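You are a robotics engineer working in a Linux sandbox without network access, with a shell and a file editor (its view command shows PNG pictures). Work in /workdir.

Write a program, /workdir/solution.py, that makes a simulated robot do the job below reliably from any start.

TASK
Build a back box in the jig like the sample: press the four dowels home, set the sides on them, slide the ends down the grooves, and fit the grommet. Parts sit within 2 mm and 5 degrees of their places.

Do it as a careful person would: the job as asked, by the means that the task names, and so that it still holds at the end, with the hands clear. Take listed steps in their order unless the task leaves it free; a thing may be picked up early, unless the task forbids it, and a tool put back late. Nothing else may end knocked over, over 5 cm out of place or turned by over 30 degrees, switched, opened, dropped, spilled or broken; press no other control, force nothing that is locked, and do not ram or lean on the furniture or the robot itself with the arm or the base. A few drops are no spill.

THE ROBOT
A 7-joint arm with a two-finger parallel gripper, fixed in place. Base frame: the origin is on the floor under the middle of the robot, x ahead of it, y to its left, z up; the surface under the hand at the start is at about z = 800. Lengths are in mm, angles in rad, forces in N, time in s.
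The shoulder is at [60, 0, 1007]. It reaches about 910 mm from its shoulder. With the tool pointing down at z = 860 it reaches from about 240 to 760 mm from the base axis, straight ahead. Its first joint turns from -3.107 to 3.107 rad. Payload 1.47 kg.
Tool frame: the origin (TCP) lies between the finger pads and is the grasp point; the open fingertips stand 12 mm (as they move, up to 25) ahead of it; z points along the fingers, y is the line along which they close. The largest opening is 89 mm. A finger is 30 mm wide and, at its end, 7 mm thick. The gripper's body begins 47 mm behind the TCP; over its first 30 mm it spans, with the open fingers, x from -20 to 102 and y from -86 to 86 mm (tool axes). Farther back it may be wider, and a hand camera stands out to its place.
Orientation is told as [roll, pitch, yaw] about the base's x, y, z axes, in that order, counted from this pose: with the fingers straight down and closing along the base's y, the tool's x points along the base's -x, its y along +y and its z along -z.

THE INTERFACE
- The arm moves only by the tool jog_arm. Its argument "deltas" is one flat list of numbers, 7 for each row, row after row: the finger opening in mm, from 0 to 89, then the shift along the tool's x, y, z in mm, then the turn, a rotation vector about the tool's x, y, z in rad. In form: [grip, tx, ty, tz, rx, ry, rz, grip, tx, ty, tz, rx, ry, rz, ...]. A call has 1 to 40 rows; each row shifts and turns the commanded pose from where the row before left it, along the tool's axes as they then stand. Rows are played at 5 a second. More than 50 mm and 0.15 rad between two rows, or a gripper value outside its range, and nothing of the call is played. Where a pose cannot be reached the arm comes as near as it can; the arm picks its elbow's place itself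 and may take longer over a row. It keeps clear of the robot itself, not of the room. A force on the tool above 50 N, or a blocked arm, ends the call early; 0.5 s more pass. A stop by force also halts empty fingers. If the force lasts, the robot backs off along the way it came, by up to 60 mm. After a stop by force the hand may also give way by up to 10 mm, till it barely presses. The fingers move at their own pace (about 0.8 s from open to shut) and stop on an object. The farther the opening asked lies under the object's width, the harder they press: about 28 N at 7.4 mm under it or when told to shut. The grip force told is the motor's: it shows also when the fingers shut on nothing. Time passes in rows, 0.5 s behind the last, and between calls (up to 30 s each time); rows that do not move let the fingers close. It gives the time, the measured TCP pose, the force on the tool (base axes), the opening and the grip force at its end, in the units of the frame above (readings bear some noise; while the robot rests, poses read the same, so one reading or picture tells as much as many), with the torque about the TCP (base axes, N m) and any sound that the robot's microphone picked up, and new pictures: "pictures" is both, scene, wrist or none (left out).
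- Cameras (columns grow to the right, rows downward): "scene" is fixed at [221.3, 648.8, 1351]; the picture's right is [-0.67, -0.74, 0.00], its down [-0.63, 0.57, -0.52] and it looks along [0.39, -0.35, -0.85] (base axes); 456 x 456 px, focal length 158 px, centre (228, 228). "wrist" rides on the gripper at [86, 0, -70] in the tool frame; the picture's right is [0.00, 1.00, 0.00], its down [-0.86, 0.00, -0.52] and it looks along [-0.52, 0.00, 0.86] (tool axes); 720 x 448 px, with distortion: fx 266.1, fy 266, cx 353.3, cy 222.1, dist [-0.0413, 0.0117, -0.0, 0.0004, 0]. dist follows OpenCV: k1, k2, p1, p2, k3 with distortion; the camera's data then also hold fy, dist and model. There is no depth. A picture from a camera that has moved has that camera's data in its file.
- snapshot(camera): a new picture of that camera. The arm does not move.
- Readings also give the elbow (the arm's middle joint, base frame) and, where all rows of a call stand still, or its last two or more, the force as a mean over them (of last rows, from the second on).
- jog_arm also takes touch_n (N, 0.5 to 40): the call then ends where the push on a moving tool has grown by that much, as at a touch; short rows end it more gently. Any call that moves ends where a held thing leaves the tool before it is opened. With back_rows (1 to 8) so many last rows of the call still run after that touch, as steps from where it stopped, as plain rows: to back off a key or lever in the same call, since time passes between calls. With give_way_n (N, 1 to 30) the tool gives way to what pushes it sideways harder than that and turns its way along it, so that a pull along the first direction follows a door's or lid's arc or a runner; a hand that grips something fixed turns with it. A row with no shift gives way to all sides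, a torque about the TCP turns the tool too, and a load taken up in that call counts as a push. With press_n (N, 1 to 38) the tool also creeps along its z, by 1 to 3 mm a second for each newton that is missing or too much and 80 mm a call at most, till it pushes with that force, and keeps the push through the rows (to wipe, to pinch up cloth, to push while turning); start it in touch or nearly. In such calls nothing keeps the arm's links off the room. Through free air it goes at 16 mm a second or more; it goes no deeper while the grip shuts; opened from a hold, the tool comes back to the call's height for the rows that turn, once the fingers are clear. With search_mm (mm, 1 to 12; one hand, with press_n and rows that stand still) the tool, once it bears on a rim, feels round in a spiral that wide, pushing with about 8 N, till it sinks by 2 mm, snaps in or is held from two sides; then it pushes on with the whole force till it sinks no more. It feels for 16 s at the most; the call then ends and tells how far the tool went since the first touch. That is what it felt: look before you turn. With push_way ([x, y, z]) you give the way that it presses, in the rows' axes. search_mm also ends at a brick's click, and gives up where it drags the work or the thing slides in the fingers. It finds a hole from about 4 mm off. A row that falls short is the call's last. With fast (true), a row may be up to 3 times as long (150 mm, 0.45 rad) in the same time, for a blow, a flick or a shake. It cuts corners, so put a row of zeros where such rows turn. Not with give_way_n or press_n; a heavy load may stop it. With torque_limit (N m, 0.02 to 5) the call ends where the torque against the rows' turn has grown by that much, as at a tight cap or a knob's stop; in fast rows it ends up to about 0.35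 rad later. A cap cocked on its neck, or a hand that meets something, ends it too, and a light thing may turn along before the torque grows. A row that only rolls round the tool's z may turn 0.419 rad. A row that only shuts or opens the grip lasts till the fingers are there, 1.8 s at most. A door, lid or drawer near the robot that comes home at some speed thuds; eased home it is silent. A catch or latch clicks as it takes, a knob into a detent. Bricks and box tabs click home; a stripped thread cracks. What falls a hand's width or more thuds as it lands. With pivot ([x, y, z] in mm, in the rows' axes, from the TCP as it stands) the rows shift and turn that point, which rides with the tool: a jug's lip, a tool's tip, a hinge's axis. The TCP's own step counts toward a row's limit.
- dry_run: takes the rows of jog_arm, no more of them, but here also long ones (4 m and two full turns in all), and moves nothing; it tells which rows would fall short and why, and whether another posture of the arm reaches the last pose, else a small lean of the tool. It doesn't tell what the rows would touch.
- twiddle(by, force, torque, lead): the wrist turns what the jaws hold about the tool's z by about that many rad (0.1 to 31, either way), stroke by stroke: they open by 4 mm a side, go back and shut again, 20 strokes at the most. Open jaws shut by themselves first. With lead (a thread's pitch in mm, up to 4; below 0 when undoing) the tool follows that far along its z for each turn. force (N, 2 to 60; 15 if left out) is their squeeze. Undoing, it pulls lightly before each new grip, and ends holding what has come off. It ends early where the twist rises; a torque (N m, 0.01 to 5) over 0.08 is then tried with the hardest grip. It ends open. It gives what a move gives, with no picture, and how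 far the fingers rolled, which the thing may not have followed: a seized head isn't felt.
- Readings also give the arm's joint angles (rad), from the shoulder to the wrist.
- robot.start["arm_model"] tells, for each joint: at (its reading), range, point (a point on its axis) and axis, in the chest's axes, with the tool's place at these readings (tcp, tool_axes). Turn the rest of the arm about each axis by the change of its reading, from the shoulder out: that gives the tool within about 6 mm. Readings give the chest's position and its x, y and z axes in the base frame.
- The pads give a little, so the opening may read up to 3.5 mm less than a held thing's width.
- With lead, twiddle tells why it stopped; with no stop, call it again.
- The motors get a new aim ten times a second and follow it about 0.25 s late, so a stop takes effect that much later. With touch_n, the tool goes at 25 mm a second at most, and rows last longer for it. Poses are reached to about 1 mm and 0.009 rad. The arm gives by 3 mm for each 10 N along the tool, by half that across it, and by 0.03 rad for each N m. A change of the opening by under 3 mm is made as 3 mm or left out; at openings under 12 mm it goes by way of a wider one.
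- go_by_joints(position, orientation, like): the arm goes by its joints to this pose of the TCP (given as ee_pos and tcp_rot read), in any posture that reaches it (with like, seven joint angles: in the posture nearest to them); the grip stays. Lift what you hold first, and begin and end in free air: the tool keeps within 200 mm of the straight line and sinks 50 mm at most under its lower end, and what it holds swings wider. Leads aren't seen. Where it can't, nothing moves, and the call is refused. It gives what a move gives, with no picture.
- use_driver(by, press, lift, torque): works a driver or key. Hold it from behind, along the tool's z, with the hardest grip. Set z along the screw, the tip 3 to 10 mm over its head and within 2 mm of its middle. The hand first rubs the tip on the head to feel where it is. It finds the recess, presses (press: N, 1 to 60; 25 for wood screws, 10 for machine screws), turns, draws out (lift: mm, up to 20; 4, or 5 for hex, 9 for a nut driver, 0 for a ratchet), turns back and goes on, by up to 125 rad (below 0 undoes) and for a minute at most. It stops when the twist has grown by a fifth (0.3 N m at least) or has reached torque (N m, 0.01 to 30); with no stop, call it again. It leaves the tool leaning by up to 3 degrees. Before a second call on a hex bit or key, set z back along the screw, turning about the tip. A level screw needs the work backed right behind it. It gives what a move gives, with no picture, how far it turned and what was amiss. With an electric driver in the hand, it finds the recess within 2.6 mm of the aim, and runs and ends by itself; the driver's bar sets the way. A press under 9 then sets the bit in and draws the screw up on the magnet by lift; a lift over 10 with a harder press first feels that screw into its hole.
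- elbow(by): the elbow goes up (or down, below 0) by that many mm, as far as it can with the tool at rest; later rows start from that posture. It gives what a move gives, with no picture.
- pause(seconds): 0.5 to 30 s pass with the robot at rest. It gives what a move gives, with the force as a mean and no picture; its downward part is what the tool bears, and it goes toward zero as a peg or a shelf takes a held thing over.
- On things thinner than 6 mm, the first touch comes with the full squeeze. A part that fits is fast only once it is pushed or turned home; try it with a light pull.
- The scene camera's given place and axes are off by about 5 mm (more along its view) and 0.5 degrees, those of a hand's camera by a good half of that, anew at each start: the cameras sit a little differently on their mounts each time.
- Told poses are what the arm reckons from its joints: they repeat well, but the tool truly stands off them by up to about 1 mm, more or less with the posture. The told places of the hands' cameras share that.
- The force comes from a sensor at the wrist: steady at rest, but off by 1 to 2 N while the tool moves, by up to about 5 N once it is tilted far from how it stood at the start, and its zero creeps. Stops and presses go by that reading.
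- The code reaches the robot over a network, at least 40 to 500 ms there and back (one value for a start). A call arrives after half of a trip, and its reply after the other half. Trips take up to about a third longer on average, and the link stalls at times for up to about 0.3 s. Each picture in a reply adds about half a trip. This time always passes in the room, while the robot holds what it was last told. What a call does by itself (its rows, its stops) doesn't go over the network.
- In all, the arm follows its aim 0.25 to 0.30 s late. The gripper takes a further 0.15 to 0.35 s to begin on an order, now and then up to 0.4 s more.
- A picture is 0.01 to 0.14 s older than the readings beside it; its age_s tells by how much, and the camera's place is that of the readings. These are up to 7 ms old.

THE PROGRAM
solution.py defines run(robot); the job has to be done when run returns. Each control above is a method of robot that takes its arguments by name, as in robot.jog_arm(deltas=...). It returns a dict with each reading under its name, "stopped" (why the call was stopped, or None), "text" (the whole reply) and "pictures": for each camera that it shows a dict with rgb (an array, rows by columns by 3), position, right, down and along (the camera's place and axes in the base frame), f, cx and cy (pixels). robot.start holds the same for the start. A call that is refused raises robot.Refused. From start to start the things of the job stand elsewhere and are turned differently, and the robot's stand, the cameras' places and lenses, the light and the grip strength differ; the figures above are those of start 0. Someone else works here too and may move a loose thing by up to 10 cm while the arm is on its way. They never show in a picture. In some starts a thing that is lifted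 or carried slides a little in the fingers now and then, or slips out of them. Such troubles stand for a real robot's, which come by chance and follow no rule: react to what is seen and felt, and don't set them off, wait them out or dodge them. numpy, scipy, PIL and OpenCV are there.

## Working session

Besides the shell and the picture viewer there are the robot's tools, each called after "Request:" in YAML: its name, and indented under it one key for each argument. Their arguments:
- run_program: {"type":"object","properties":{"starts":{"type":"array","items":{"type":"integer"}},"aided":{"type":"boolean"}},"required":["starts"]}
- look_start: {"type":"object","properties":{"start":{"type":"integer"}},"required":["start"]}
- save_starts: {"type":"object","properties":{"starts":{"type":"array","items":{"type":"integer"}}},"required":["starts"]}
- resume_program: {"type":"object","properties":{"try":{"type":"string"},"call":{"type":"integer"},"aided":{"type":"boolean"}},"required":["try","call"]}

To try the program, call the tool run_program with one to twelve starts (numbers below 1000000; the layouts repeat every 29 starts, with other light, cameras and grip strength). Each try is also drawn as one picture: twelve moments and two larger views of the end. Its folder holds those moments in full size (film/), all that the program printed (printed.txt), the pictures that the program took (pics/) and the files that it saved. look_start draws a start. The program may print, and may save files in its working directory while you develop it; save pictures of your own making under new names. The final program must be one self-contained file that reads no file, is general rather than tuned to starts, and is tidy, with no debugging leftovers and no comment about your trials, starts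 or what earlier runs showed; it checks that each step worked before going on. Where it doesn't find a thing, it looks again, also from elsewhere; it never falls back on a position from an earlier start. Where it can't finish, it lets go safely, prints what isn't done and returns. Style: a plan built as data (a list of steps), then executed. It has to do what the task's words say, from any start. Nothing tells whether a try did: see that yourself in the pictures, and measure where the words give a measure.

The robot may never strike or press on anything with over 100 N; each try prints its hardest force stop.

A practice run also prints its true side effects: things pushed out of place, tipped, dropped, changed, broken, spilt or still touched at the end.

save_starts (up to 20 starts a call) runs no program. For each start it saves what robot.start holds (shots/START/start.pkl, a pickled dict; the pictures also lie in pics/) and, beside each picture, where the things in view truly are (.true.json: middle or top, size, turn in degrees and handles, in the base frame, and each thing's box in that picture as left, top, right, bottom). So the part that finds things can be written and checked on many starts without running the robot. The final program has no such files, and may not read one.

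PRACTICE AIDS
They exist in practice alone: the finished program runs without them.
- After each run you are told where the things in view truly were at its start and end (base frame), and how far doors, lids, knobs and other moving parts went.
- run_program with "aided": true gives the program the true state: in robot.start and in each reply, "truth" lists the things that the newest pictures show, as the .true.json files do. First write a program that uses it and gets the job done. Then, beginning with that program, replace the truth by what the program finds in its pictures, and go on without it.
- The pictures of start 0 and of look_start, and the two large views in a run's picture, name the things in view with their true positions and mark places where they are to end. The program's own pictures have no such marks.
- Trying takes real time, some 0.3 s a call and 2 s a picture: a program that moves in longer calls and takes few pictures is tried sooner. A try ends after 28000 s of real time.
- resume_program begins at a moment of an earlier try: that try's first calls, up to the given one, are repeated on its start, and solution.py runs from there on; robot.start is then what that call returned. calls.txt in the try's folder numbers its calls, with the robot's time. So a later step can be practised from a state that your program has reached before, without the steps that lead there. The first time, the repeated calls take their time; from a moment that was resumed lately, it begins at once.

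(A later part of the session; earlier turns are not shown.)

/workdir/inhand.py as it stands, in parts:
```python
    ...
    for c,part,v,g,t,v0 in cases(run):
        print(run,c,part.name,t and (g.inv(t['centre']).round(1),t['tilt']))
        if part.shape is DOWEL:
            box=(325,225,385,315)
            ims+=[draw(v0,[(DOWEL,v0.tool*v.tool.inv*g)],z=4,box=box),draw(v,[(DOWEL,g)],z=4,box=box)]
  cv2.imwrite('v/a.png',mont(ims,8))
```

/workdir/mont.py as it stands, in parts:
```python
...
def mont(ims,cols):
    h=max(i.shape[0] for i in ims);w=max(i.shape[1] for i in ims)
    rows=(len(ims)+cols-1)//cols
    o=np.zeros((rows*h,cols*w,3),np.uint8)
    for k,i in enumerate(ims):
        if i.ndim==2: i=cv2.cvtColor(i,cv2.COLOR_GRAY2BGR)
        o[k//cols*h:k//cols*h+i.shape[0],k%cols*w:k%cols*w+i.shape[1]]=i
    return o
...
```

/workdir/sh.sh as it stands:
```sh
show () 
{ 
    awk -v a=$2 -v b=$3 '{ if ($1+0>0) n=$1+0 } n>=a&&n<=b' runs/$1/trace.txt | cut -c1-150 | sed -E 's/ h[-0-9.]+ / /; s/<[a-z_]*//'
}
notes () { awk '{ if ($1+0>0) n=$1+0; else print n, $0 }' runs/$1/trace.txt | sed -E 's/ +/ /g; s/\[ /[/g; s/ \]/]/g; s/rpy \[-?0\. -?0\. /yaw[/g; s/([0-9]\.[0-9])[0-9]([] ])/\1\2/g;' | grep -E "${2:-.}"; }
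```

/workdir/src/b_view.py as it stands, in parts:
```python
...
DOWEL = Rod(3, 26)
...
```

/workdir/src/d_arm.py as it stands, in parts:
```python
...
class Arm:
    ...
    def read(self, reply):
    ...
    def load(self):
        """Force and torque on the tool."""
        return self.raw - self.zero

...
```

Request:
run_program:
  starts: [0,3,5,6,7,8,11,16,18,21,22,28]
  aided: true

```text
start 0: the program ran to its end; ended at 909 s after 424 calls; force stops 0; side effects: none; picture: runs/015_start0/film.png
truly, at the start (base frame, mm): grooved side middle [260.0, 555.0, 821.0], turned -114.0 degrees; grooved side middle [180.0, 648.0, 821.0], turned -160.0 degrees; plain end middle [531.0, 351.0, 825.0], turned -42.0 degrees; notched end middle [567.0, 319.0, 825.0], turned -42.0 degrees; cable grommet middle [555.0, 432.0, 813.0], turned 159.0 degrees; wooden dowel middle [290.0, 422.0, 817.0], turned -42.0 degrees; wooden dowel middle [312.0, 401.0, 817.0], turned -42.0 degrees; wooden dowel middle [335.0, 381.0, 817.0], turned -42.0 degrees; wooden dowel middle [357.0, 361.0, 817.0], turned -42.0 degrees; plywood back middle [408.0, 484.0, 811.0], turned -42.0 degrees
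truly, at the end (base frame, mm): grooved side middle [437.0, 516.0, 837.0], turned 138.0 degrees; grooved side middle [378.0, 451.0, 837.0], turned -42.0 degrees; plain end middle [342.0, 542.0, 837.0], turned -43.0 degrees; notched end middle [526.0, 365.0, 835.0], turned -43.0 degrees; cable grommet middle [473.0, 425.0, 829.0], turned 138.0 degrees; plywood back middle [408.0, 483.0, 811.0], turned -42.0 degrees; four-switch carton middle [445.0, 670.0, 815.0], turned 102.0 degrees; two-socket carton middle [433.0, 727.0, 815.0], turned 101.0 degrees; three-socket carton middle [537.0, 682.0, 829.0], turned -80.0 degrees; two-socket carton middle [422.0, 785.0, 815.0], turned -78.0 degrees; two-socket carton middle [304.0, 794.0, 815.0], turned -78.0 degrees; three-socket carton middle [523.0, 779.0, 835.0], turned -78.0 degrees; sample box middle [689.0, 458.0, 826.0], turned -42.0 degrees; four-switch carton middle [410.0, 843.0, 815.0], turned 101.0 degrees; four-switch carton middle [292.0, 851.0, 815.0], turned 102.0 degrees; three-socket carton middle [508.0, 850.0, 835.0], turned -79.0 degrees
truly, parts that move: shipping carton lid turns from 0 (shut) to 170 (open) degrees: -0 at the start, -0 to -0 on the way, -0 at the end
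dowel 3: the dowel 3 stands 5 mm too high
dowel 3: the dowel 3 was not found
notched end: stopped in row 12: the held thing left the tool; the commanded pose is now the measured one
notched end: the notched end was not found
grommet: the grommet is not on its seat
grommet: the grommet was not found

start 3: the program ran to its end; ended at 640 s after 410 calls; force stops 0; side effects: bb dowel1 is still touched; picture: runs/015_start3/film.png
truly, at the start (base frame, mm): grooved side middle [365.0, 461.0, 821.0], turned -47.0 degrees; grooved side middle [410.0, 677.0, 821.0], turned 161.0 degrees; plain end middle [668.0, 343.0, 825.0], turned -49.0 degrees; notched end middle [699.0, 306.0, 825.0], turned -49.0 degrees; cable grommet middle [698.0, 212.0, 813.0], turned 116.0 degrees; wooden dowel middle [437.0, 443.0, 817.0], turned -49.0 degrees; wooden dowel middle [457.0, 420.0, 817.0], turned -49.0 degrees; wooden dowel middle [476.0, 397.0, 817.0], turned -49.0 degrees; wooden dowel middle [496.0, 374.0, 817.0], turned -49.0 degrees
truly, at the end (base frame, mm): grooved side middle [365.0, 461.0, 821.0], turned -47.0 degrees; grooved side middle [410.0, 677.0, 821.0], turned 161.0 degrees; plain end middle [668.0, 343.0, 825.0], turned -49.0 degrees; notched end middle [699.0, 306.0, 825.0], turned -49.0 degrees; cable grommet middle [698.0, 212.0, 813.0], turned 116.0 degrees; wooden dowel middle [543.0, 560.0, 857.0], turned -42.0 degrees; wooden dowel middle [496.0, 374.0, 817.0], turned -49.0 degrees; plywood back middle [561.0, 490.0, 811.0], turned -49.0 degrees; four-switch carton middle [622.0, 670.0, 815.0], turned 95.0 degrees; two-socket carton middle [617.0, 728.0, 815.0], turned 94.0 degrees; three-socket carton middle [714.0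, 671.0, 829.0], turned -87.0 degrees; two-socket carton middle [613.0, 787.0, 815.0], turned -85.0 degrees; two-socket carton middle [497.0, 810.0, 815.0], turned -85.0 degrees; three-socket carton middle [712.0, 768.0, 835.0], turned -85.0 degrees; four-switch carton middle [608.0, 846.0, 815.0], turned 94.0 degrees; four-switch carton middle [492.0, 869.0, 815.0], turned 95.0 degrees
dowel 1: the dowel 1 did not find its hole
dowel 1: the dowel 1 did not find its hole
dowel 1: the dowel 1 did not find its hole
Not done: the dowel 1 could not be fitted

start 5: the program ran to its end; ended at 541 s after 250 calls; force stops 0; side effects: none; picture: runs/015_start5/film.png
truly, at the start (base frame, mm): grooved side middle [320.0, 407.0, 821.0], turned -50.0 degrees; grooved side middle [305.0, 632.0, 821.0], turned 56.0 degrees; plain end middle [557.0, 396.0, 825.0], turned -46.0 degrees; notched end middle [590.0, 362.0, 825.0], turned -46.0 degrees; cable grommet middle [469.0, 388.0, 813.0], turned 102.0 degrees; wooden dowel middle [321.0, 484.0, 817.0], turned -46.0 degrees; wooden dowel middle [342.0, 463.0, 817.0], turned -46.0 degrees; wooden dowel middle [363.0, 441.0, 817.0], turned -46.0 degrees; wooden dowel middle [383.0, 419.0, 817.0], turned -46.0 degrees
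truly, at the end (base frame, mm): grooved side middle [411.0, 507.0, 837.0], turned -47.0 degrees; grooved side middle [475.0, 568.0, 837.0], turned 133.0 degrees; plain end middle [383.0, 602.0, 837.0], turned -46.0 degrees; notched end middle [504.0, 474.0, 837.0], turned -47.0 degrees; cable grommet middle [503.0, 474.0, 844.0], turned 133.0 degrees; plywood back middle [443.0, 538.0, 811.0], turned -47.0 degrees; four-switch carton middle [494.0, 720.0, 815.0], turned 98.0 degrees; two-socket carton middle [486.0, 779.0, 815.0], turned 97.0 degrees; three-socket carton middle [586.0, 727.0, 829.0], turned -84.0 degrees; two-socket carton middle [479.0, 838.0, 815.0], turned -82.0 degrees; two-socket carton middle [362.0, 854.0, 815.0], turned -82.0 degrees; three-socket carton middle [580.0, 824.0, 835.0], turned -82.0 degrees; sample box middle [721.0, 492.0, 826.0], turned -46.0 degrees; four-switch carton middle [472.0, 896.0, 815.0], turned 97.0 degrees; four-switch carton middle [355.0, 913.0, 815.0], turned 98.0 degrees; three-socket carton middle [570.0, 896.0, 835.0], turned -83.0 degrees
truly, parts that move: shipping carton lid turns from 0 (shut) to 170 (open) degrees: -0 at the start, -0 to -0 on the way, -0 at the end

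start 6: the program ran to its end; ended at 727 s after 405 calls; force stops 0; side effects: bb dowel1 is still touched; picture: runs/015_start6/film.png
truly, at the start (base frame, mm): grooved side middle [342.0, 620.0, 821.0], turned 43.0 degrees; grooved side middle [324.0, 657.0, 821.0], turned -139.0 degrees; plain end middle [595.0, 423.0, 825.0], turned -48.0 degrees; notched end middle [627.0, 388.0, 825.0], turned -48.0 degrees; cable grommet middle [585.0, 592.0, 813.0], turned 179.0 degrees; wooden dowel middle [362.0, 517.0, 817.0], turned -48.0 degrees; wooden dowel middle [382.0, 494.0, 817.0], turned -48.0 degrees; wooden dowel middle [402.0, 472.0, 817.0], turned -48.0 degrees; wooden dowel middle [422.0, 450.0, 817.0], turned -48.0 degrees
truly, at the end (base frame, mm): grooved side middle [342.0, 620.0, 821.0], turned 43.0 degrees; grooved side middle [324.0, 657.0, 821.0], turned -139.0 degrees; plain end middle [595.0, 423.0, 825.0], turned -48.0 degrees; cable grommet middle [585.0, 592.0, 813.0], turned 179.0 degrees; wooden dowel middle [466.0, 635.0, 857.0], turned -56.0 degrees; plywood back middle [485.0, 567.0, 811.0], turned -48.0 degrees; four-switch carton middle [540.0, 749.0, 815.0], turned 96.0 degrees; two-socket carton middle [533.0, 807.0, 815.0], turned 96.0 degrees; three-socket carton middle [632.0, 753.0, 829.0], turned -86.0 degrees; two-socket carton middle [527.0, 866.0, 815.0], turned -84.0 degrees; two-socket carton middle [411.0, 885.0, 815.0], turned -84.0 degrees; three-socket carton middle [628.0, 850.0, 835.0], turned -84.0 degrees; four-switch carton middle [521.0, 925.0, 815.0], turned 96.0 degrees; four-switch carton middle [405.0, 944.0, 815.0], turned 96.0 degrees; sample box middle [762.0, 515.0, 826.0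], turned -48.0 degrees; three-socket carton middle [620.0, 922.0, 835.0], turned -85.0 degrees
dowel 1: the dowel 1 did not find its hole
dowel 1: the dowel 1 did not find its hole
dowel 1: the dowel 1 did not find its hole
Not done: the dowel 1 could not be fitted

start 7: the program ran to its end; ended at 520 s after 245 calls; force stops 0; side effects: none; picture: runs/015_start7/film.png
truly, at the start (base frame, mm): grooved side middle [336.0, 632.0, 821.0], turned 13.0 degrees; grooved side middle [196.0, 732.0, 821.0], turned 92.0 degrees; plain end middle [553.0, 356.0, 825.0], turned -52.0 degrees; notched end middle [583.0, 318.0, 825.0], turned -52.0 degrees; cable grommet middle [525.0, 211.0, 813.0], turned -65.0 degrees; wooden dowel middle [327.0, 466.0, 817.0], turned -52.0 degrees; wooden dowel middle [345.0, 442.0, 817.0], turned -52.0 degrees; wooden dowel middle [364.0, 418.0, 817.0], turned -52.0 degrees; wooden dowel middle [382.0, 395.0, 817.0], turned -52.0 degrees
truly, at the end (base frame, mm): grooved side middle [487.0, 535.0, 837.0], turned 128.0 degrees; grooved side middle [419.0, 480.0, 837.0], turned -52.0 degrees; plain end middle [398.0, 576.0, 837.0], turned -52.0 degrees; notched end middle [507.0, 438.0, 837.0], turned -51.0 degrees; cable grommet middle [507.0, 438.0, 844.0], turned -52.0 degrees; plywood back middle [453.0, 507.0, 811.0], turned -52.0 degrees; four-switch carton middle [520.0, 685.0, 815.0], turned 92.0 degrees; two-socket carton middle [518.0, 744.0, 815.0], turned 92.0 degrees; three-socket carton middle [613.0, 682.0, 829.0], turned -90.0 degrees; two-socket carton middle [516.0, 803.0, 815.0], turned -88.0 degrees; two-socket carton middle [401.0, 830.0, 815.0], turned -88.0 degrees; three-socket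 carton middle [615.0, 780.0, 835.0], turned -88.0 degrees; sample box middle [726.0, 436.0, 826.0], turned -52.0 degrees; four-switch carton middle [514.0, 862.0, 815.0], turned 92.0 degrees; four-switch carton middle [399.0, 889.0, 815.0], turned 92.0 degrees; three-socket carton middle [612.0, 852.0, 835.0], turned -89.0 degrees
truly, parts that move: shipping carton lid turns from 0 (shut) to 170 (open) degrees: -0 at the start, -0 to -0 on the way, -0 at the end

start 8: the program ran to its end; ended at 733 s after 328 calls; force stops 1, the hardest at 69 N; side effects: none; picture: runs/015_start8/film.png
truly, at the start (base frame, mm): grooved side middle [290.0, 632.0, 821.0], turned -118.0 degrees; grooved side middle [362.0, 550.0, 821.0], turned -146.0 degrees; plain end middle [655.0, 321.0, 825.0], turned -45.0 degrees; notched end middle [690.0, 288.0, 825.0], turned -45.0 degrees; cable grommet middle [665.0, 469.0, 813.0], turned 50.0 degrees; wooden dowel middle [417.0, 402.0, 817.0], turned -45.0 degrees; wooden dowel middle [439.0, 381.0, 817.0], turned -45.0 degrees; wooden dowel middle [460.0, 360.0, 817.0], turned -45.0 degrees; wooden dowel middle [481.0, 339.0, 817.0], turned -45.0 degrees; plywood back middle [537.0, 459.0, 811.0], turned -45.0 degrees
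truly, at the end (base frame, mm): grooved side middle [506.0, 428.0, 837.0], turned -45.0 degrees; grooved side middle [569.0, 490.0, 837.0], turned 135.0 degrees; plain end middle [475.0, 521.0, 837.0], turned -45.0 degrees; notched end middle [600.0, 396.0, 837.0], turned -45.0 degrees; cable grommet middle [599.0, 396.0, 844.0], turned 135.0 degrees; plywood back middle [537.0, 459.0, 811.0], turned -45.0 degrees; four-switch carton middle [582.0, 643.0, 815.0], turned 99.0 degrees; two-socket carton middle [573.0, 702.0, 815.0], turned 99.0 degrees; three-socket carton middle [675.0, 652.0, 829.0], turned -83.0 degrees; two-socket carton middle [447.0, 773.0, 815.0], turned -81.0 degrees; three-socket carton middle [665.0, 749.0, 835.0], turned -81.0 degrees; sample box middle [817.0, 422.0, 826.0], turned -45.0 degrees; four-switch carton middle [437.0, 831.0, 815.0], turned 99.0 degrees; shipping carton lid middle [771.0, 788.0, 890.0], turned to -0.0 degrees (shut 0.0, open 170.0); two-socket carton middle [428.0, 890.0, 815.0], turned -81.0 degrees
truly, parts that move: shipping carton lid turns from 0 (shut) to 170 (open) degrees: -0 at the start, -0 to -0 on the way, -0 at the end

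start 11: the program ran to its end; ended at 6 s after 1 calls; force stops 0; side effects: none; picture: runs/015_start11/film.png
truly, at the start (base frame, mm): grooved side middle [323.0, 554.0, 821.0], turned 58.0 degrees; grooved side middle [197.0, 651.0, 821.0], turned 83.0 degrees; plain end middle [598.0, 310.0, 825.0], turned -44.0 degrees; notched end middle [633.0, 276.0, 825.0], turned -44.0 degrees; cable grommet middle [679.0, 208.0, 813.0], turned 158.0 degrees; wooden dowel middle [359.0, 386.0, 817.0], turned -44.0 degrees; wooden dowel middle [380.0, 365.0, 817.0], turned -44.0 degrees; wooden dowel middle [402.0, 345.0, 817.0], turned -44.0 degrees; wooden dowel middle [424.0, 324.0, 817.0], turned -44.0 degrees
truly, at the end (base frame, mm): grooved side middle [323.0, 554.0, 821.0], turned 58.0 degrees; grooved side middle [197.0, 651.0, 821.0], turned 83.0 degrees; plain end middle [598.0, 310.0, 825.0], turned -44.0 degrees; notched end middle [633.0, 276.0, 825.0], turned -44.0 degrees; cable grommet middle [679.0, 208.0, 813.0], turned 158.0 degrees; wooden dowel middle [359.0, 386.0, 817.0], turned -44.0 degrees; wooden dowel middle [380.0, 365.0, 817.0], turned -44.0 degrees; wooden dowel middle [402.0, 345.0, 817.0], turned -44.0 degrees; wooden dowel middle [424.0, 324.0, 817.0], turned -44.0 degrees; plywood back middle [477.0, 445.0, 811.0], turned -44.0 degrees
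Not done: out of reach

start 16: the program ran to its end; ended at 505 s after 300 calls; force stops 0; side effects: bb dowel1 is still touched; picture: runs/015_start16/film.png
truly, at the start (base frame, mm): grooved side middle [450.0, 544.0, 821.0], turned -136.0 degrees; grooved side middle [317.0, 666.0, 821.0], turned 44.0 degrees; plain end middle [685.0, 293.0, 825.0], turned -49.0 degrees; notched end middle [717.0, 257.0, 825.0], turned -49.0 degrees; cable grommet middle [697.0, 168.0, 813.0], turned 129.0 degrees; wooden dowel middle [453.0, 390.0, 817.0], turned -49.0 degrees; wooden dowel middle [473.0, 368.0, 817.0], turned -49.0 degrees; wooden dowel middle [493.0, 345.0, 817.0], turned -49.0 degrees; wooden dowel middle [513.0, 323.0, 817.0], turned -49.0 degrees
truly, at the end (base frame, mm): grooved side middle [450.0, 544.0, 821.0], turned -136.0 degrees; grooved side middle [317.0, 666.0, 821.0], turned 44.0 degrees; plain end middle [685.0, 293.0, 825.0], turned -49.0 degrees; notched end middle [717.0, 257.0, 825.0], turned -49.0 degrees; cable grommet middle [697.0, 168.0, 813.0], turned 129.0 degrees; wooden dowel middle [569.0, 505.0, 854.0], turned -49.0 degrees; plywood back middle [577.0, 439.0, 811.0], turned -49.0 degrees; four-switch carton middle [635.0, 619.0, 815.0], turned 95.0 degrees; two-socket carton middle [629.0, 678.0, 815.0], turned 95.0 degrees; three-socket carton middle [728.0, 622.0, 829.0], turned -87.0 degrees; two-socket carton middle [625.0, 737.0, 815.0], turned -85.0 degrees; three-socket carton middle [725.0, 719.0, 835.0], turned -85.0 degrees; two-socket carton middle [509.0, 758.0, 815.0], turned -85.0 degrees; sample box middle [853.0, 382.0, 826.0], turned -49.0 degrees; four-switch carton middle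 [620.0, 796.0, 815.0], turned 95.0 degrees; three-socket carton middle [718.0, 792.0, 835.0], turned -86.0 degrees
dowel 1: the dowel 1 did not find its hole
dowel 1: the dowel 1 did not find its hole
dowel 1: out of reach
Not done: the dowel 1 could not be fitted

start 18: the program ran to its end; ended at 651 s after 306 calls; force stops 0; side effects: none; picture: runs/015_start18/film.png
truly, at the start (base frame, mm): grooved side middle [388.0, 452.0, 821.0], turned 47.0 degrees; grooved side middle [308.0, 621.0, 821.0], turned 152.0 degrees; plain end middle [626.0, 221.0, 825.0], turned -52.0 degrees; notched end middle [656.0, 183.0, 825.0], turned -52.0 degrees; cable grommet middle [532.0, 212.0, 813.0], turned -146.0 degrees; wooden dowel middle [400.0, 329.0, 817.0], turned -52.0 degrees; wooden dowel middle [418.0, 306.0, 817.0], turned -52.0 degrees; wooden dowel middle [437.0, 282.0, 817.0], turned -52.0 degrees; wooden dowel middle [456.0, 259.0, 817.0], turned -52.0 degrees; plywood back middle [526.0, 372.0, 811.0], turned -52.0 degrees
truly, at the end (base frame, mm): grooved side middle [560.0, 399.0, 837.0], turned 128.0 degrees; grooved side middle [491.0, 344.0, 837.0], turned -52.0 degrees; plain end middle [471.0, 440.0, 837.0], turned -52.0 degrees; notched end middle [580.0, 302.0, 837.0], turned -52.0 degrees; cable grommet middle [580.0, 303.0, 844.0], turned -52.0 degrees; plywood back middle [526.0, 371.0, 811.0], turned -52.0 degrees; four-switch carton middle [593.0, 549.0, 815.0], turned 93.0 degrees; two-socket carton middle [590.0, 608.0, 815.0], turned 92.0 degrees; three-socket carton middle [685.0, 547.0, 829.0], turned -90.0 degrees; two-socket carton middle [588.0, 667.0, 815.0], turned -87.0 degrees; two-socket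 carton middle [473.0, 694.0, 815.0], turned -87.0 degrees; three-socket carton middle [687.0, 644.0, 835.0], turned -88.0 degrees; sample box middle [799.0, 301.0, 826.0], turned -52.0 degrees; four-switch carton middle [586.0, 726.0, 815.0], turned 92.0 degrees; four-switch carton middle [471.0, 753.0, 815.0], turned 93.0 degrees; three-socket carton middle [684.0, 717.0, 835.0], turned -89.0 degrees
truly, parts that move: shipping carton lid turns from 0 (shut) to 170 (open) degrees: -0 at the start, -0 to -0 on the way, -0 at the end

start 21: the program ran to its end; ended at 704 s after 433 calls; force stops 0; side effects: bb dowel1 is still touched; picture: runs/015_start21/film.png
truly, at the start (base frame, mm): grooved side middle [218.0, 685.0, 821.0], turned -155.0 degrees; grooved side middle [325.0, 555.0, 821.0], turned 141.0 degrees; plain end middle [547.0, 448.0, 825.0], turned -43.0 degrees; notched end middle [582.0, 415.0, 825.0], turned -43.0 degrees; cable grommet middle [617.0, 332.0, 813.0], turned 70.0 degrees; wooden dowel middle [306.0, 522.0, 817.0], turned -43.0 degrees; wooden dowel middle [328.0, 501.0, 817.0], turned -43.0 degrees; wooden dowel middle [350.0, 481.0, 817.0], turned -43.0 degrees; wooden dowel middle [372.0, 460.0, 817.0], turned -43.0 degrees
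truly, at the end (base frame, mm): grooved side middle [218.0, 685.0, 821.0], turned -155.0 degrees; grooved side middle [325.0, 555.0, 821.0], turned 141.0 degrees; plain end middle [547.0, 448.0, 825.0], turned -43.0 degrees; notched end middle [582.0, 415.0, 825.0], turned -43.0 degrees; cable grommet middle [617.0, 332.0, 813.0], turned 70.0 degrees; wooden dowel middle [410.0, 648.0, 856.0], turned -57.0 degrees; plywood back middle [425.0, 582.0, 811.0], turned -43.0 degrees; four-switch carton middle [464.0, 768.0, 815.0], turned 101.0 degrees; two-socket carton middle [453.0, 826.0, 815.0], turned 101.0 degrees; three-socket carton middle [556.0, 780.0, 829.0], turned -81.0 degrees; two-socket carton middle [325.0, 894.0, 815.0], turned -79.0 degrees; sample box middle [705.0, 553.0, 826.0], turned -43.0 degrees; four-switch carton middle [314.0, 952.0, 815.0], turned 101.0 degrees; shipping carton lid middle [649.0, 917.0, 890.0], turned to -0.0 degrees (shut 0.0, open 170.0); brown shipping carton middle [671.0, 924.0, 846.0], turned -74.0 degrees; two-socket carton middle [303.0, 1010.0, 815.0], turned -79.0 degrees
truly, parts that move: shipping carton lid turns from 0 (shut) to 170 (open) degrees: -0 at the start, -0 to -0 on the way, -0 at the end
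dowel 1: the dowel 1 did not find its hole
dowel 1: the dowel 1 did not find its hole
dowel 1: the dowel 1 did not find its hole
Not done: the dowel 1 could not be fitted

start 22: the program ran to its end; ended at 149 s after 56 calls; force stops 0; side effects: bb dowel1 is still touched; picture: runs/015_start22/film.png
truly, at the start (base frame, mm): grooved side middle [331.0, 621.0, 821.0], turned 24.0 degrees; grooved side middle [293.0, 716.0, 821.0], turned 23.0 degrees; plain end middle [612.0, 390.0, 825.0], turned -49.0 degrees; notched end middle [644.0, 353.0, 825.0], turned -49.0 degrees; cable grommet middle [642.0, 255.0, 813.0], turned -173.0 degrees; wooden dowel middle [381.0, 489.0, 817.0], turned -49.0 degrees; wooden dowel middle [401.0, 466.0, 817.0], turned -49.0 degrees; wooden dowel middle [421.0, 443.0, 817.0], turned -49.0 degrees; wooden dowel middle [440.0, 421.0, 817.0], turned -49.0 degrees; plywood back middle [505.0, 536.0, 811.0], turned -49.0 degrees
truly, at the end (base frame, mm): grooved side middle [331.0, 621.0, 821.0], turned 24.0 degrees; grooved side middle [293.0, 716.0, 821.0], turned 23.0 degrees; plain end middle [612.0, 390.0, 825.0], turned -49.0 degrees; notched end middle [644.0, 353.0, 825.0], turned -49.0 degrees; cable grommet middle [642.0, 255.0, 813.0], turned -173.0 degrees; wooden dowel middle [498.0, 605.0, 856.0], turned -66.0 degrees; plywood back middle [505.0, 536.0, 811.0], turned -49.0 degrees; four-switch carton middle [565.0, 716.0, 815.0], turned 95.0 degrees; two-socket carton middle [560.0, 775.0, 815.0], turned 94.0 degrees; three-socket carton middle [657.0, 718.0, 829.0], turned -87.0 degrees; two-socket carton middle [555.0, 834.0, 815.0], turned -85.0 degrees; three-socket carton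 middle [655.0, 815.0, 835.0], turned -85.0 degrees; two-socket carton middle [440.0, 856.0, 815.0], turned -85.0 degrees; sample box middle [781.0, 477.0, 826.0], turned -49.0 degrees; four-switch carton middle [551.0, 893.0, 815.0], turned 94.0 degrees; three-socket carton middle [649.0, 888.0, 835.0], turned -86.0 degrees
dowel 1: out of reach
dowel 1: out of reach
dowel 1: out of reach
Not done: the dowel 1 could not be fitted

start 28: the program ran to its end; ended at 845 s after 354 calls; force stops 1, the hardest at 51 N; side effects: none; picture: runs/015_start28/film.png
truly, at the start (base frame, mm): grooved side middle [371.0, 466.0, 821.0], turned 133.0 degrees; grooved side middle [282.0, 636.0, 821.0], turned -174.0 degrees; plain end middle [584.0, 341.0, 825.0], turned -50.0 degrees; notched end middle [615.0, 304.0, 825.0], turned -50.0 degrees; cable grommet middle [638.0, 531.0, 813.0], turned -127.0 degrees; wooden dowel middle [354.0, 442.0, 817.0], turned -50.0 degrees; wooden dowel middle [373.0, 419.0, 817.0], turned -50.0 degrees; wooden dowel middle [393.0, 396.0, 817.0], turned -50.0 degrees; wooden dowel middle [412.0, 373.0, 817.0], turned -50.0 degrees; plywood back middle [478.0, 488.0, 811.0], turned -50.0 degrees
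truly, at the end (base frame, mm): grooved side middle [511.0, 517.0, 837.0], turned 130.0 degrees; grooved side middle [444.0, 460.0, 837.0], turned -50.0 degrees; plain end middle [421.0, 555.0, 837.0], turned -50.0 degrees; notched end middle [534.0, 421.0, 837.0], turned -50.0 degrees; cable grommet middle [534.0, 420.0, 844.0], turned -49.0 degrees; wooden dowel middle [354.0, 442.0, 817.0], turned -50.0 degrees; plywood back middle [478.0, 489.0, 811.0], turned -50.0 degrees; four-switch carton middle [539.0, 668.0, 815.0], turned 94.0 degrees; two-socket carton middle [535.0, 727.0, 815.0], turned 94.0 degrees; three-socket carton middle [632.0, 669.0, 829.0], turned -88.0 degrees; two-socket carton middle [531.0, 786.0, 815.0], turned -85.0 degrees; two-socket carton middle [415.0, 809.0, 815.0], turned -86.0 degrees; three-socket carton middle [630.0, 766.0, 835.0], turned -86.0 degrees; sample box middle [753.0, 427.0, 826.0], turned -50.0 degrees; four-switch carton middle [527.0, 844.0, 815.0], turned 94.0 degrees; four-switch carton middle [411.0, 868.0, 815.0], turned 94.0 degrees
truly, parts that move: shipping carton lid turns from 0 (shut) to 170 (open) degrees: -0 at the start, -0 to -0 on the way, -0 at the end
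dowel 1: the dowel 1 was not found
dowel 3: the dowel 3 stands 5 mm too high
dowel 3: the dowel 3 was not found
```

```bash
cd /workdir && . ./sh.sh; show 015_start21 11 36; for s in 3 6 16; do notes 015_start$s 'in hand|seat|sunk|grip' | head -9; done; python3 - <<'E'
import pickle,glob
for r in sorted(glob.glob('runs/015_*')):
    log=pickle.load(open(f'{r}/log.pkl','rb'))
    for i,o in enumerate(log):
        for l in o['text'].split('\n'):
            if 'reach' in l: print(r[9:],i+1,o['who'],l[48:],o['joint angles'])
E
```

```text
11 travel [70.2 -40.1 218.8] a[-0.2 0.5 -0.4] z[0.2 19.8] F[0.4 -0.2 -0.0] T[0.05 0.05 0.02] w 88.7   PIC
12 travel [249.8 -60.0 218.3] a[0.2 0.4 0.1] z[0.0 19.7] F[0.4 -0.4 -0.2] T[0.05 0.05 0.02] w 88.7   PIC
    match far side [-221.62  -65.18    5.  ] rpy [   0.      0.   -111.94] 0.8 1.0 [0.39 0.72]
    match far side [-233.04  -60.19    5.  ] rpy [   0.      0.   -112.26] 0.48 0.32 [0.33 0.39]
    match far side [-232.89  -59.87    5.  ] rpy [   0.      0.   -112.15] 0.48 0.34 [0.39 0.44]
    match far side [-218.65  -57.84    5.  ] rpy [   0.      0.   -112.02] 0.68 1.0 [0.28 0.5 ]
    match far side [-215.34  -49.68    5.  ] rpy [ 0.    0.   68.07] 0.62 0.97 [0.45 0.29]
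    match far side [-54.27 -87.41   5.  ] rpy [   0.      0.   -176.22] 0.84 1.0 [0.92 0.38]
    match far side [-221.62  -65.19    5.  ] rpy [   0.      0.   -111.94] 0.8 1.0 [0.44 0.78]
    match far side [-54.   -75.43   5.  ] rpy [   0.      0.   -176.45] 0.62 0.47 [0.46 0.38]
    match far side [-46.37 -86.76   5.  ] rpy [   0.      0.   -176.52] 0.69 1.0 [0.79 0.33]
    match far side [-62.56 -87.87   5.  ] rpy [   0.      0.   -176.18] 0.65 1.0 [0.62 0.42]
    match far side [-54.27 -87.41   5.  ] rpy [   0.      0.   -176.22] 0.85 1.0 [0.92 0.42]
    match far side [-53.85 -75.42   5.  ] rpy [   0.      0.   -176.45] 0.63 0.47 [0.54 0.42]
    FOUND far side [-54.27 -87.41   5.  ] rpy [   0.      0.   -176.22]
    FOUND near side [-221.62  -65.18    5.  ] rpy [   0.      0.   -111.94]
    match grommet [-269.88  158.46   -2.5 ] rpy [ 0.    0.   57.87] 0.37 0.0 
    match grommet [-192.02  157.01   -2.5 ] rpy [  0.     0.   125.96] 0.42 0.33 
    match grommet [-287.87 -159.3    -2.5 ] rpy [   0.      0.   -173.91] 0.42 0.1 
    match grommet [-223.81 -248.11   -2.5 ] rpy [  0.     0.   125.54] 0.38 0.5 
    match grommet [-246.23  154.74   -2.5 ] rpy [ 0.    0.   53.92] 0.53 0.23 
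    match grommet [-272.03  155.3    -2.5 ] rpy [ 0.    0.   57.01] 0.37 0.0 
    match grommet [-245.56  155.27   -2.5 ] rpy [ 0.    0.   52.83] 0.51 0.21 
    match grommet [-100.18 -227.52   -2.5 ] rpy [  0.     0.   117.69] 0.45 1.0 
    match grommet [311.51 -52.94  -2.5 ] rpy [   0.      0.   -157.32] 0.65 0.97 
    match grommet [310.65 -52.08  -2.5 ] rpy [   0.      0.   -164.81] 0.5 0.99 
    match grommet [311.52 -52.93  -2.5 ] rpy [   0.      0.   -157.29] 0.61 0.97 
    match grommet [ 150.16 -216.82   -2.5 ] rpy [ 0.    0.   87.15] 0.26 0.5 
    match grommet [ 232.91 -203.46   -2.5 ] rpy [  0.     0.   115.18] 0.53 1.0 
    FOUND grommet [311.51 -52.94  -2.5 ] rpy [   0.      0.   -157.32]
    STEP fit_part dowel 1
    grip [0. 0. 2.] rpy [180.    -9.17   0.  ] 0.26
13 travel [-44.6 -129.5 58.9] a[-0.3 0.6 -0.2] z[0.0 9.1] F[-0.1 -0.1 -0.6] T[0.04 -0.00 0.00] w 16.0   PIC
    match dowel 1 [ -45.49 -124.41    1.  ] rpy [ 0.  0. 90.] 0.87 0.31 
    grip [0. 0. 2.] rpy [180.    -9.17   0.  ] 0.26
14 settle [-45.7 -128.6 46.6] a[0.3 0.2 0.1] z[0.0 9.1] F[-0.1 -0.2 -0.1] T[0.04 0.01 0.00] w 16.0   
15 rise [-45.5 -128.6 27.1] a[0.1 0.2 0.6] z[0.0 9.1] F[-0.2 0.2 -0.3] T[-0.02 -0.04 0.00] w 16.0   
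16 pick [-45.7 -128.5 27.3] a[0.3 0.1 0.4] z[0.0 9.1] F[0.0 0.0 -0.1] T[0.00 0.00 0.00] w 16.0   PIC
    match dowel 1 [ -45.46 -124.43    1.  ] rpy [ 0.  0. 90.] 0.83 0.16 
17 grip [-45.2 -129.1 27.4] a[-0.2 0.7 0.3] z[-0.1 9.1] F[-0.2 0.1 0.0] T[0.00 0.01 0.00] w 6.1   PIC
18 rise [-45.0 -129.0 39.0] a[-0.3 0.6 0.7] z[0.0 9.1] F[0.1 0.0 -0.1] T[0.01 -0.01 0.00] w 6.1   
19 travel [-61.6 38.8 56.4] a[-0.2 0.5 1.0] z[0.0 9.1] F[-0.0 0.0 -0.2] T[0.03 -0.02 0.00] w 6.1   PIC
    in hand [0.   0.48 0.  ] rpy [0. 0. 0.] 0.54 SLID [ 0.03  0.07 -6.03] rpy [-0.   -7.16  0.  ] 0.82
    seat [0.33 0.71 0.  ] rpy [0. 0. 0.] 0.81
20 feel_foot [-51.6 32.8 56.3] a[-0.0 -0.1 0.7] z[0.0 9.1] F[0.0 0.0 -0.1] T[-0.04 -0.03 -0.01] w 6.1   
21 rise [-51.7 33.3 38.9] a[0.0 -0.6 0.0] z[0.0 9.1] F[0.0 -0.2 0.9] T[-0.02 0.01 0.00] w 6.1 STOP 14: F changed by as much as was ask
    foot [ 4.36  0.01 -5.8 ]
22 rise [-51.7 33.2 44.0] a[0.0 -0.5 -0.1] z[0.0 9.1] F[0.2 -0.1 0.2] T[-0.01 0.00 0.00] w 6.1   
23 settle [-46.9 40.4 39.7] a[-0.6 -0.5 0.5] z[-20.2 1.8] F[0.1 -0.2 0.7] T[-0.03 0.02 -0.02] w 6.1   
24 settle [-48.1 40.2 39.8] a[0.1 -0.6 0.4] z[-20.2 1.8] F[0.3 -0.2 0.4] T[-0.02 0.02 -0.02] w 6.1   
25 settle [-46.8 40.5 39.6] a[-0.6 -1.1 0.6] z[-20.2 1.8] F[0.0 -0.1 0.4] T[-0.04 -0.01 -0.01] w 6.1   
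26 rise [-46.8 40.7 37.3] a[-0.5 -1.3 0.0] z[-20.2 1.8] F[0.3 -0.2 1.1] T[-0.03 0.00 -0.01] w 6.1 STOP 6: F changed by as much as 
27 bear [-46.7 40.3 37.3] a[-1.2 -2.9 -5.0] z[-20.2 2.3] F[0.9 1.5 5.7] T[0.04 0.05 -0.03] w 6.1   
28 bear [-46.7 40.2 37.3] a[-0.5 -3.3 -9.6] z[-20.2 2.2] F[0.7 0.8 10.3] T[0.03 0.11 -0.03] w 6.1   
    sunk 0.0 depth -0.11 offset [0.78 0.34 8.11]
29 bear [-46.4 40.2 38.6] a[-0.2 -0.5 -0.6] z[-20.1 1.8] F[0.1 -0.1 0.6] T[-0.02 0.01 -0.02] w 6.1   
30 rise [-46.4 40.4 41.4] a[-0.3 -0.7 -0.4] z[-20.1 1.7] F[0.2 -0.1 0.4] T[-0.04 0.02 -0.01] w 6.1   
31 settle [-49.1 40.6 40.3] a[-0.1 -0.6 -0.1] z[-20.1 1.7] F[0.2 -0.0 0.4] T[-0.05 0.01 0.00] w 6.1   
32 settle [-49.0 40.5 40.4] a[-0.5 -1.0 -0.2] z[-20.1 1.7] F[0.2 -0.0 0.4] T[-0.03 0.02 -0.01] w 6.1   
33 settle [-50.0 39.7 40.4] a[0.1 -0.6 -0.2] z[-20.1 1.7] F[0.3 -0.1 0.3] T[-0.03 0.04 -0.02] w 6.1   
34 rise [-49.3 39.6 37.6] a[-0.6 -0.5 0.0] z[-20.1 1.7] F[0.4 -0.2 0.8] T[-0.04 0.02 -0.01] w 6.1 STOP 6: F changed by as much as 
35 bear [-49.1 39.3 37.5] a[-0.5 -1.1 -4.9] z[-20.2 2.0] F[-0.1 -1.2 6.1] T[-0.09 0.10 0.00] w 6.1   
36 bear [-49.1 39.9 37.4] a[-0.9 -2.7 -10.1] z[-20.3 1.6] F[1.1 -1.4 11.2] T[-0.10 0.11 0.02] w 6.1   
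    sunk 0.2 depth -0.21 offset [-1.69 -0.28  8.21]
11 grip [0. 0. 2.] rpy [180. -9.1 0.] 0.25
12 grip [0. 0. 2.] rpy [180. -9.1 0.] 0.25
19 in hand [0. -0.3 0.] yaw[0.] 0.4 SLID [0.0 0.1 -16.4] rpy [-0. -0.5 -0.] 0.79
19 seat [-1.7 -0.9 0.] yaw[0.] 0.79
27 sunk 0.0 depth 0.0 offset [-0.2 -0.2 7.9]
34 sunk 0.0 depth 0.0 offset [-1.8 0.0 7.9]
42 sunk 0.0 depth 0.2 offset [-1.4 1.0 7.7]
48 sunk 0.0 depth 0.3 offset [0.8 1.2 7.6]
55 sunk -0.1 depth 0.1 offset [1.9 -0.1 7.8]
11 grip [0. 0. 2.] rpy [180. -13.7 0.] 0.44
12 grip [0. 0. 2.] rpy [180. -13.7 0.] 0.44
18 in hand [-0. 0.9 -0.] yaw[0.] 0.5 SLID [-0.0 0.1 -6.5] rpy [-0. -3.3 -0.] 0.77
18 seat [0.0 0.2 0.] yaw[0.] 0.81
27 sunk 0.0 depth -0.0 offset [-0.4 0.3 8.0]
33 sunk 0.0 depth 0.0 offset [-1.7 0.2 7.9]
41 sunk 0.0 depth 0.2 offset [-0.6 1.2 7.7]
49 sunk 0.0 depth 0.0 offset [0.7 1.2 8.]
56 sunk 0.0 depth 0.0 offset [1.8 0.4 8.]
11 grip [0. 0. 2.] rpy [180. -4.5 0.] 0.11
12 grip [0. 0. 2.] rpy [180. -4.5 0.] 0.11
18 in hand [0. 0.7 0.] yaw[0.] 0.6 SLID [0.0 0.8 -8.4] rpy [0. -2.3 -0.] 0.76
18 seat [-0.3 -0.1 0.] yaw[0.] 0.81
27 sunk -0.2 depth 0.0 offset [0.2 0.0 7.9]
35 sunk 0.0 depth 0.1 offset [-1.6 -0.2 7.8]
42 sunk 0.0 depth 0.2 offset [-0.4 1.2 7.7]
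49 sunk 0.0 depth 0.2 offset [0.6 1.4 7.7]
56 sunk 0.0 depth 0.3 offset [1.2 -0.6 7.6]
start11 1 travel<look_at row 17 (row 17: the arm would meet the robot's body; short by 7.0 mm and 0.07 rad) [2.922, -1.738, -0.501, 1.866, -1.375, 2.719, -3.058]
start16 299 settle<stand_in_hole row 1 (row 1: the arm is stretched; short by 4.0 mm and 0.0 rad) [0.428, 1.321, 0.522, 0.475, 0.182, 1.457, -0.145]
start22 30 bear<ease row 1 (row 1: the arm is stretched; short by 4.0 mm and 0.017 rad) [0.634, 1.403, 0.539, 0.335, 0.157, 1.396, -0.009]
start22 48 settle<stand_in_hole row 1 (row 1: the arm is stretched; short by 3.0 mm and 0.0 rad) [0.583, 1.377, 0.705, 0.429, -0.005, 1.347, 0.023]
start22 55 settle<stand_in_hole row 1 (row 1: the arm is stretched; short by 3.0 mm and 0.017 rad) [0.534, 1.529, 1.539, 0.375, -0.848, 1.447, 0.168]
```

```bash
cd /workdir && python3 - <<'E'
s=open('inhand.py').read()
s=s.replace("box=(325,225,385,315)","box=(325,205,385,315)").replace("        print(run,c","        if seen.get((run,part.name)) or part.shape is not DOWEL: continue\n        seen[run,part.name]=1\n        print(run,c").replace("  ims=[]\n","  ims=[]; seen={}\n").replace('z=4','z=3').replace('mont(ims,8)','mont(ims,10)')
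open('inhand.py','w').write(s)
E
python3 inhand.py 015_start21 015_start3 015_start6 015_start16 015_start22 015_start8 015_start28; . ./sh.sh; for s in 22 8 28 0 5 7 18; do echo == $s; notes 015_start$s 'SLID|foot|TROUB' | head -9; done
```

```text
015_start21 19 dowel 1 (array([-0.7,  0. ,  2.1]), 1)
015_start3 19 dowel 1 (array([ 0.3, -0.5, -0.1]), 1)
015_start6 18 dowel 1 (array([-1.1, -0.1,  1.1]), 0)
015_start16 18 dowel 1 (array([-0.1,  0.2,  0.7]), 1)
015_start22 18 dowel 1 (array([-0.5, -0.2,  1.2]), 1)
015_start8 18 dowel 1 (array([-0.6, -1.4,  0.6]), 1)
015_start8 46 dowel 2 (array([-0.3, -1.4,  0.4]), 1)
015_start8 75 dowel 3 (array([-0.9, -0.7,  0.2]), 1)
015_start8 104 dowel 4 (array([-1. , -1.3,  1.1]), 0)
015_start28 21 dowel 2 (array([-0.4, -0.4,  0. ]), 1)
015_start28 49 dowel 3 (array([-0.6, -0.9,  0.3]), 0)
015_start28 199 dowel 4 (array([-0.7, -0.8, -0.3]), 0)
== 22
18 in hand [-0. 0.2 0.] yaw[0.] 0.5 SLID [0.0 0.1 -1.0] rpy [0. -7.7 -0.] 0.93
20 foot [1.3 0.0 -1.7]
30 TROUBLE out of reach
48 TROUBLE out of reach
50 in hand [-0. 0.2 0.] yaw[0.] 0.6 SLID [0.1 -5.5 1.1] rpy [-0. -1. 0.] 0.93
52 foot [1.1 -0.0 -1.4]
55 TROUBLE out of reach
== 8
104 in hand [-0. 0.8 -0.] yaw[0.] 0.7 SLID [0.0 0.8 -3.9] rpy [-0. -5.2 0.] 0.88
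106 foot [3. 0.0 -4.0]
== 28
14 TROUBLE the dowel 1 was not found
49 in hand [0. -0.3 0.] yaw[0.] 0.5 SLID [0.0 0.3 -15.0] rpy [-0. -5.9 -0.] 0.68
51 foot [10.2 0.0 -15.0]
189 TROUBLE the dowel 3 stands 5 mm too high
192 TROUBLE the dowel 3 was not found
== 0
81 in hand [0. 0.3 0.] yaw[0.] 0.3 SLID [-0.0 0.2 -6.8] rpy [0. -1.9 -0.] 0.71
83 foot [5.0 0.0 -6.9]
276 TROUBLE the dowel 3 stands 5 mm too high
279 TROUBLE the dowel 3 was not found
388 TROUBLE stopped in row 12: the held thing left the tool; the commanded pose is now the measured one
392 TROUBLE the notched end was not found
399 in hand [-0. -0.4 -0.] yaw[0.1] 0.7 SLID [-1.0 -0.4 -0.9] rpy [0.0 2.3 0.3] 0.85
406 TROUBLE the grommet is not on its seat
422 TROUBLE the grommet was not found
== 5
== 7
226 in hand [-0. 0.2 0.] yaw[-1.] 0.6 SLID [-1.1 0.2 -1.3] rpy [-0.0 1.7 -0.8] 0.8
== 18
80 in hand [0. 0.9 0.] yaw[0.] 0.6 SLID [0. -0.7 0.8] rpy [-0. 2.7 -0.] 1.0
82 foot [-0.7 0.0 0.8]
114 in hand [0. -0.0 0.] yaw[0.] 0.5 SLID [-0. -0.6 -3.2] rpy [0. 0.4 -0.] 0.83
116 foot [2.5 -0.0 -3.4]
```

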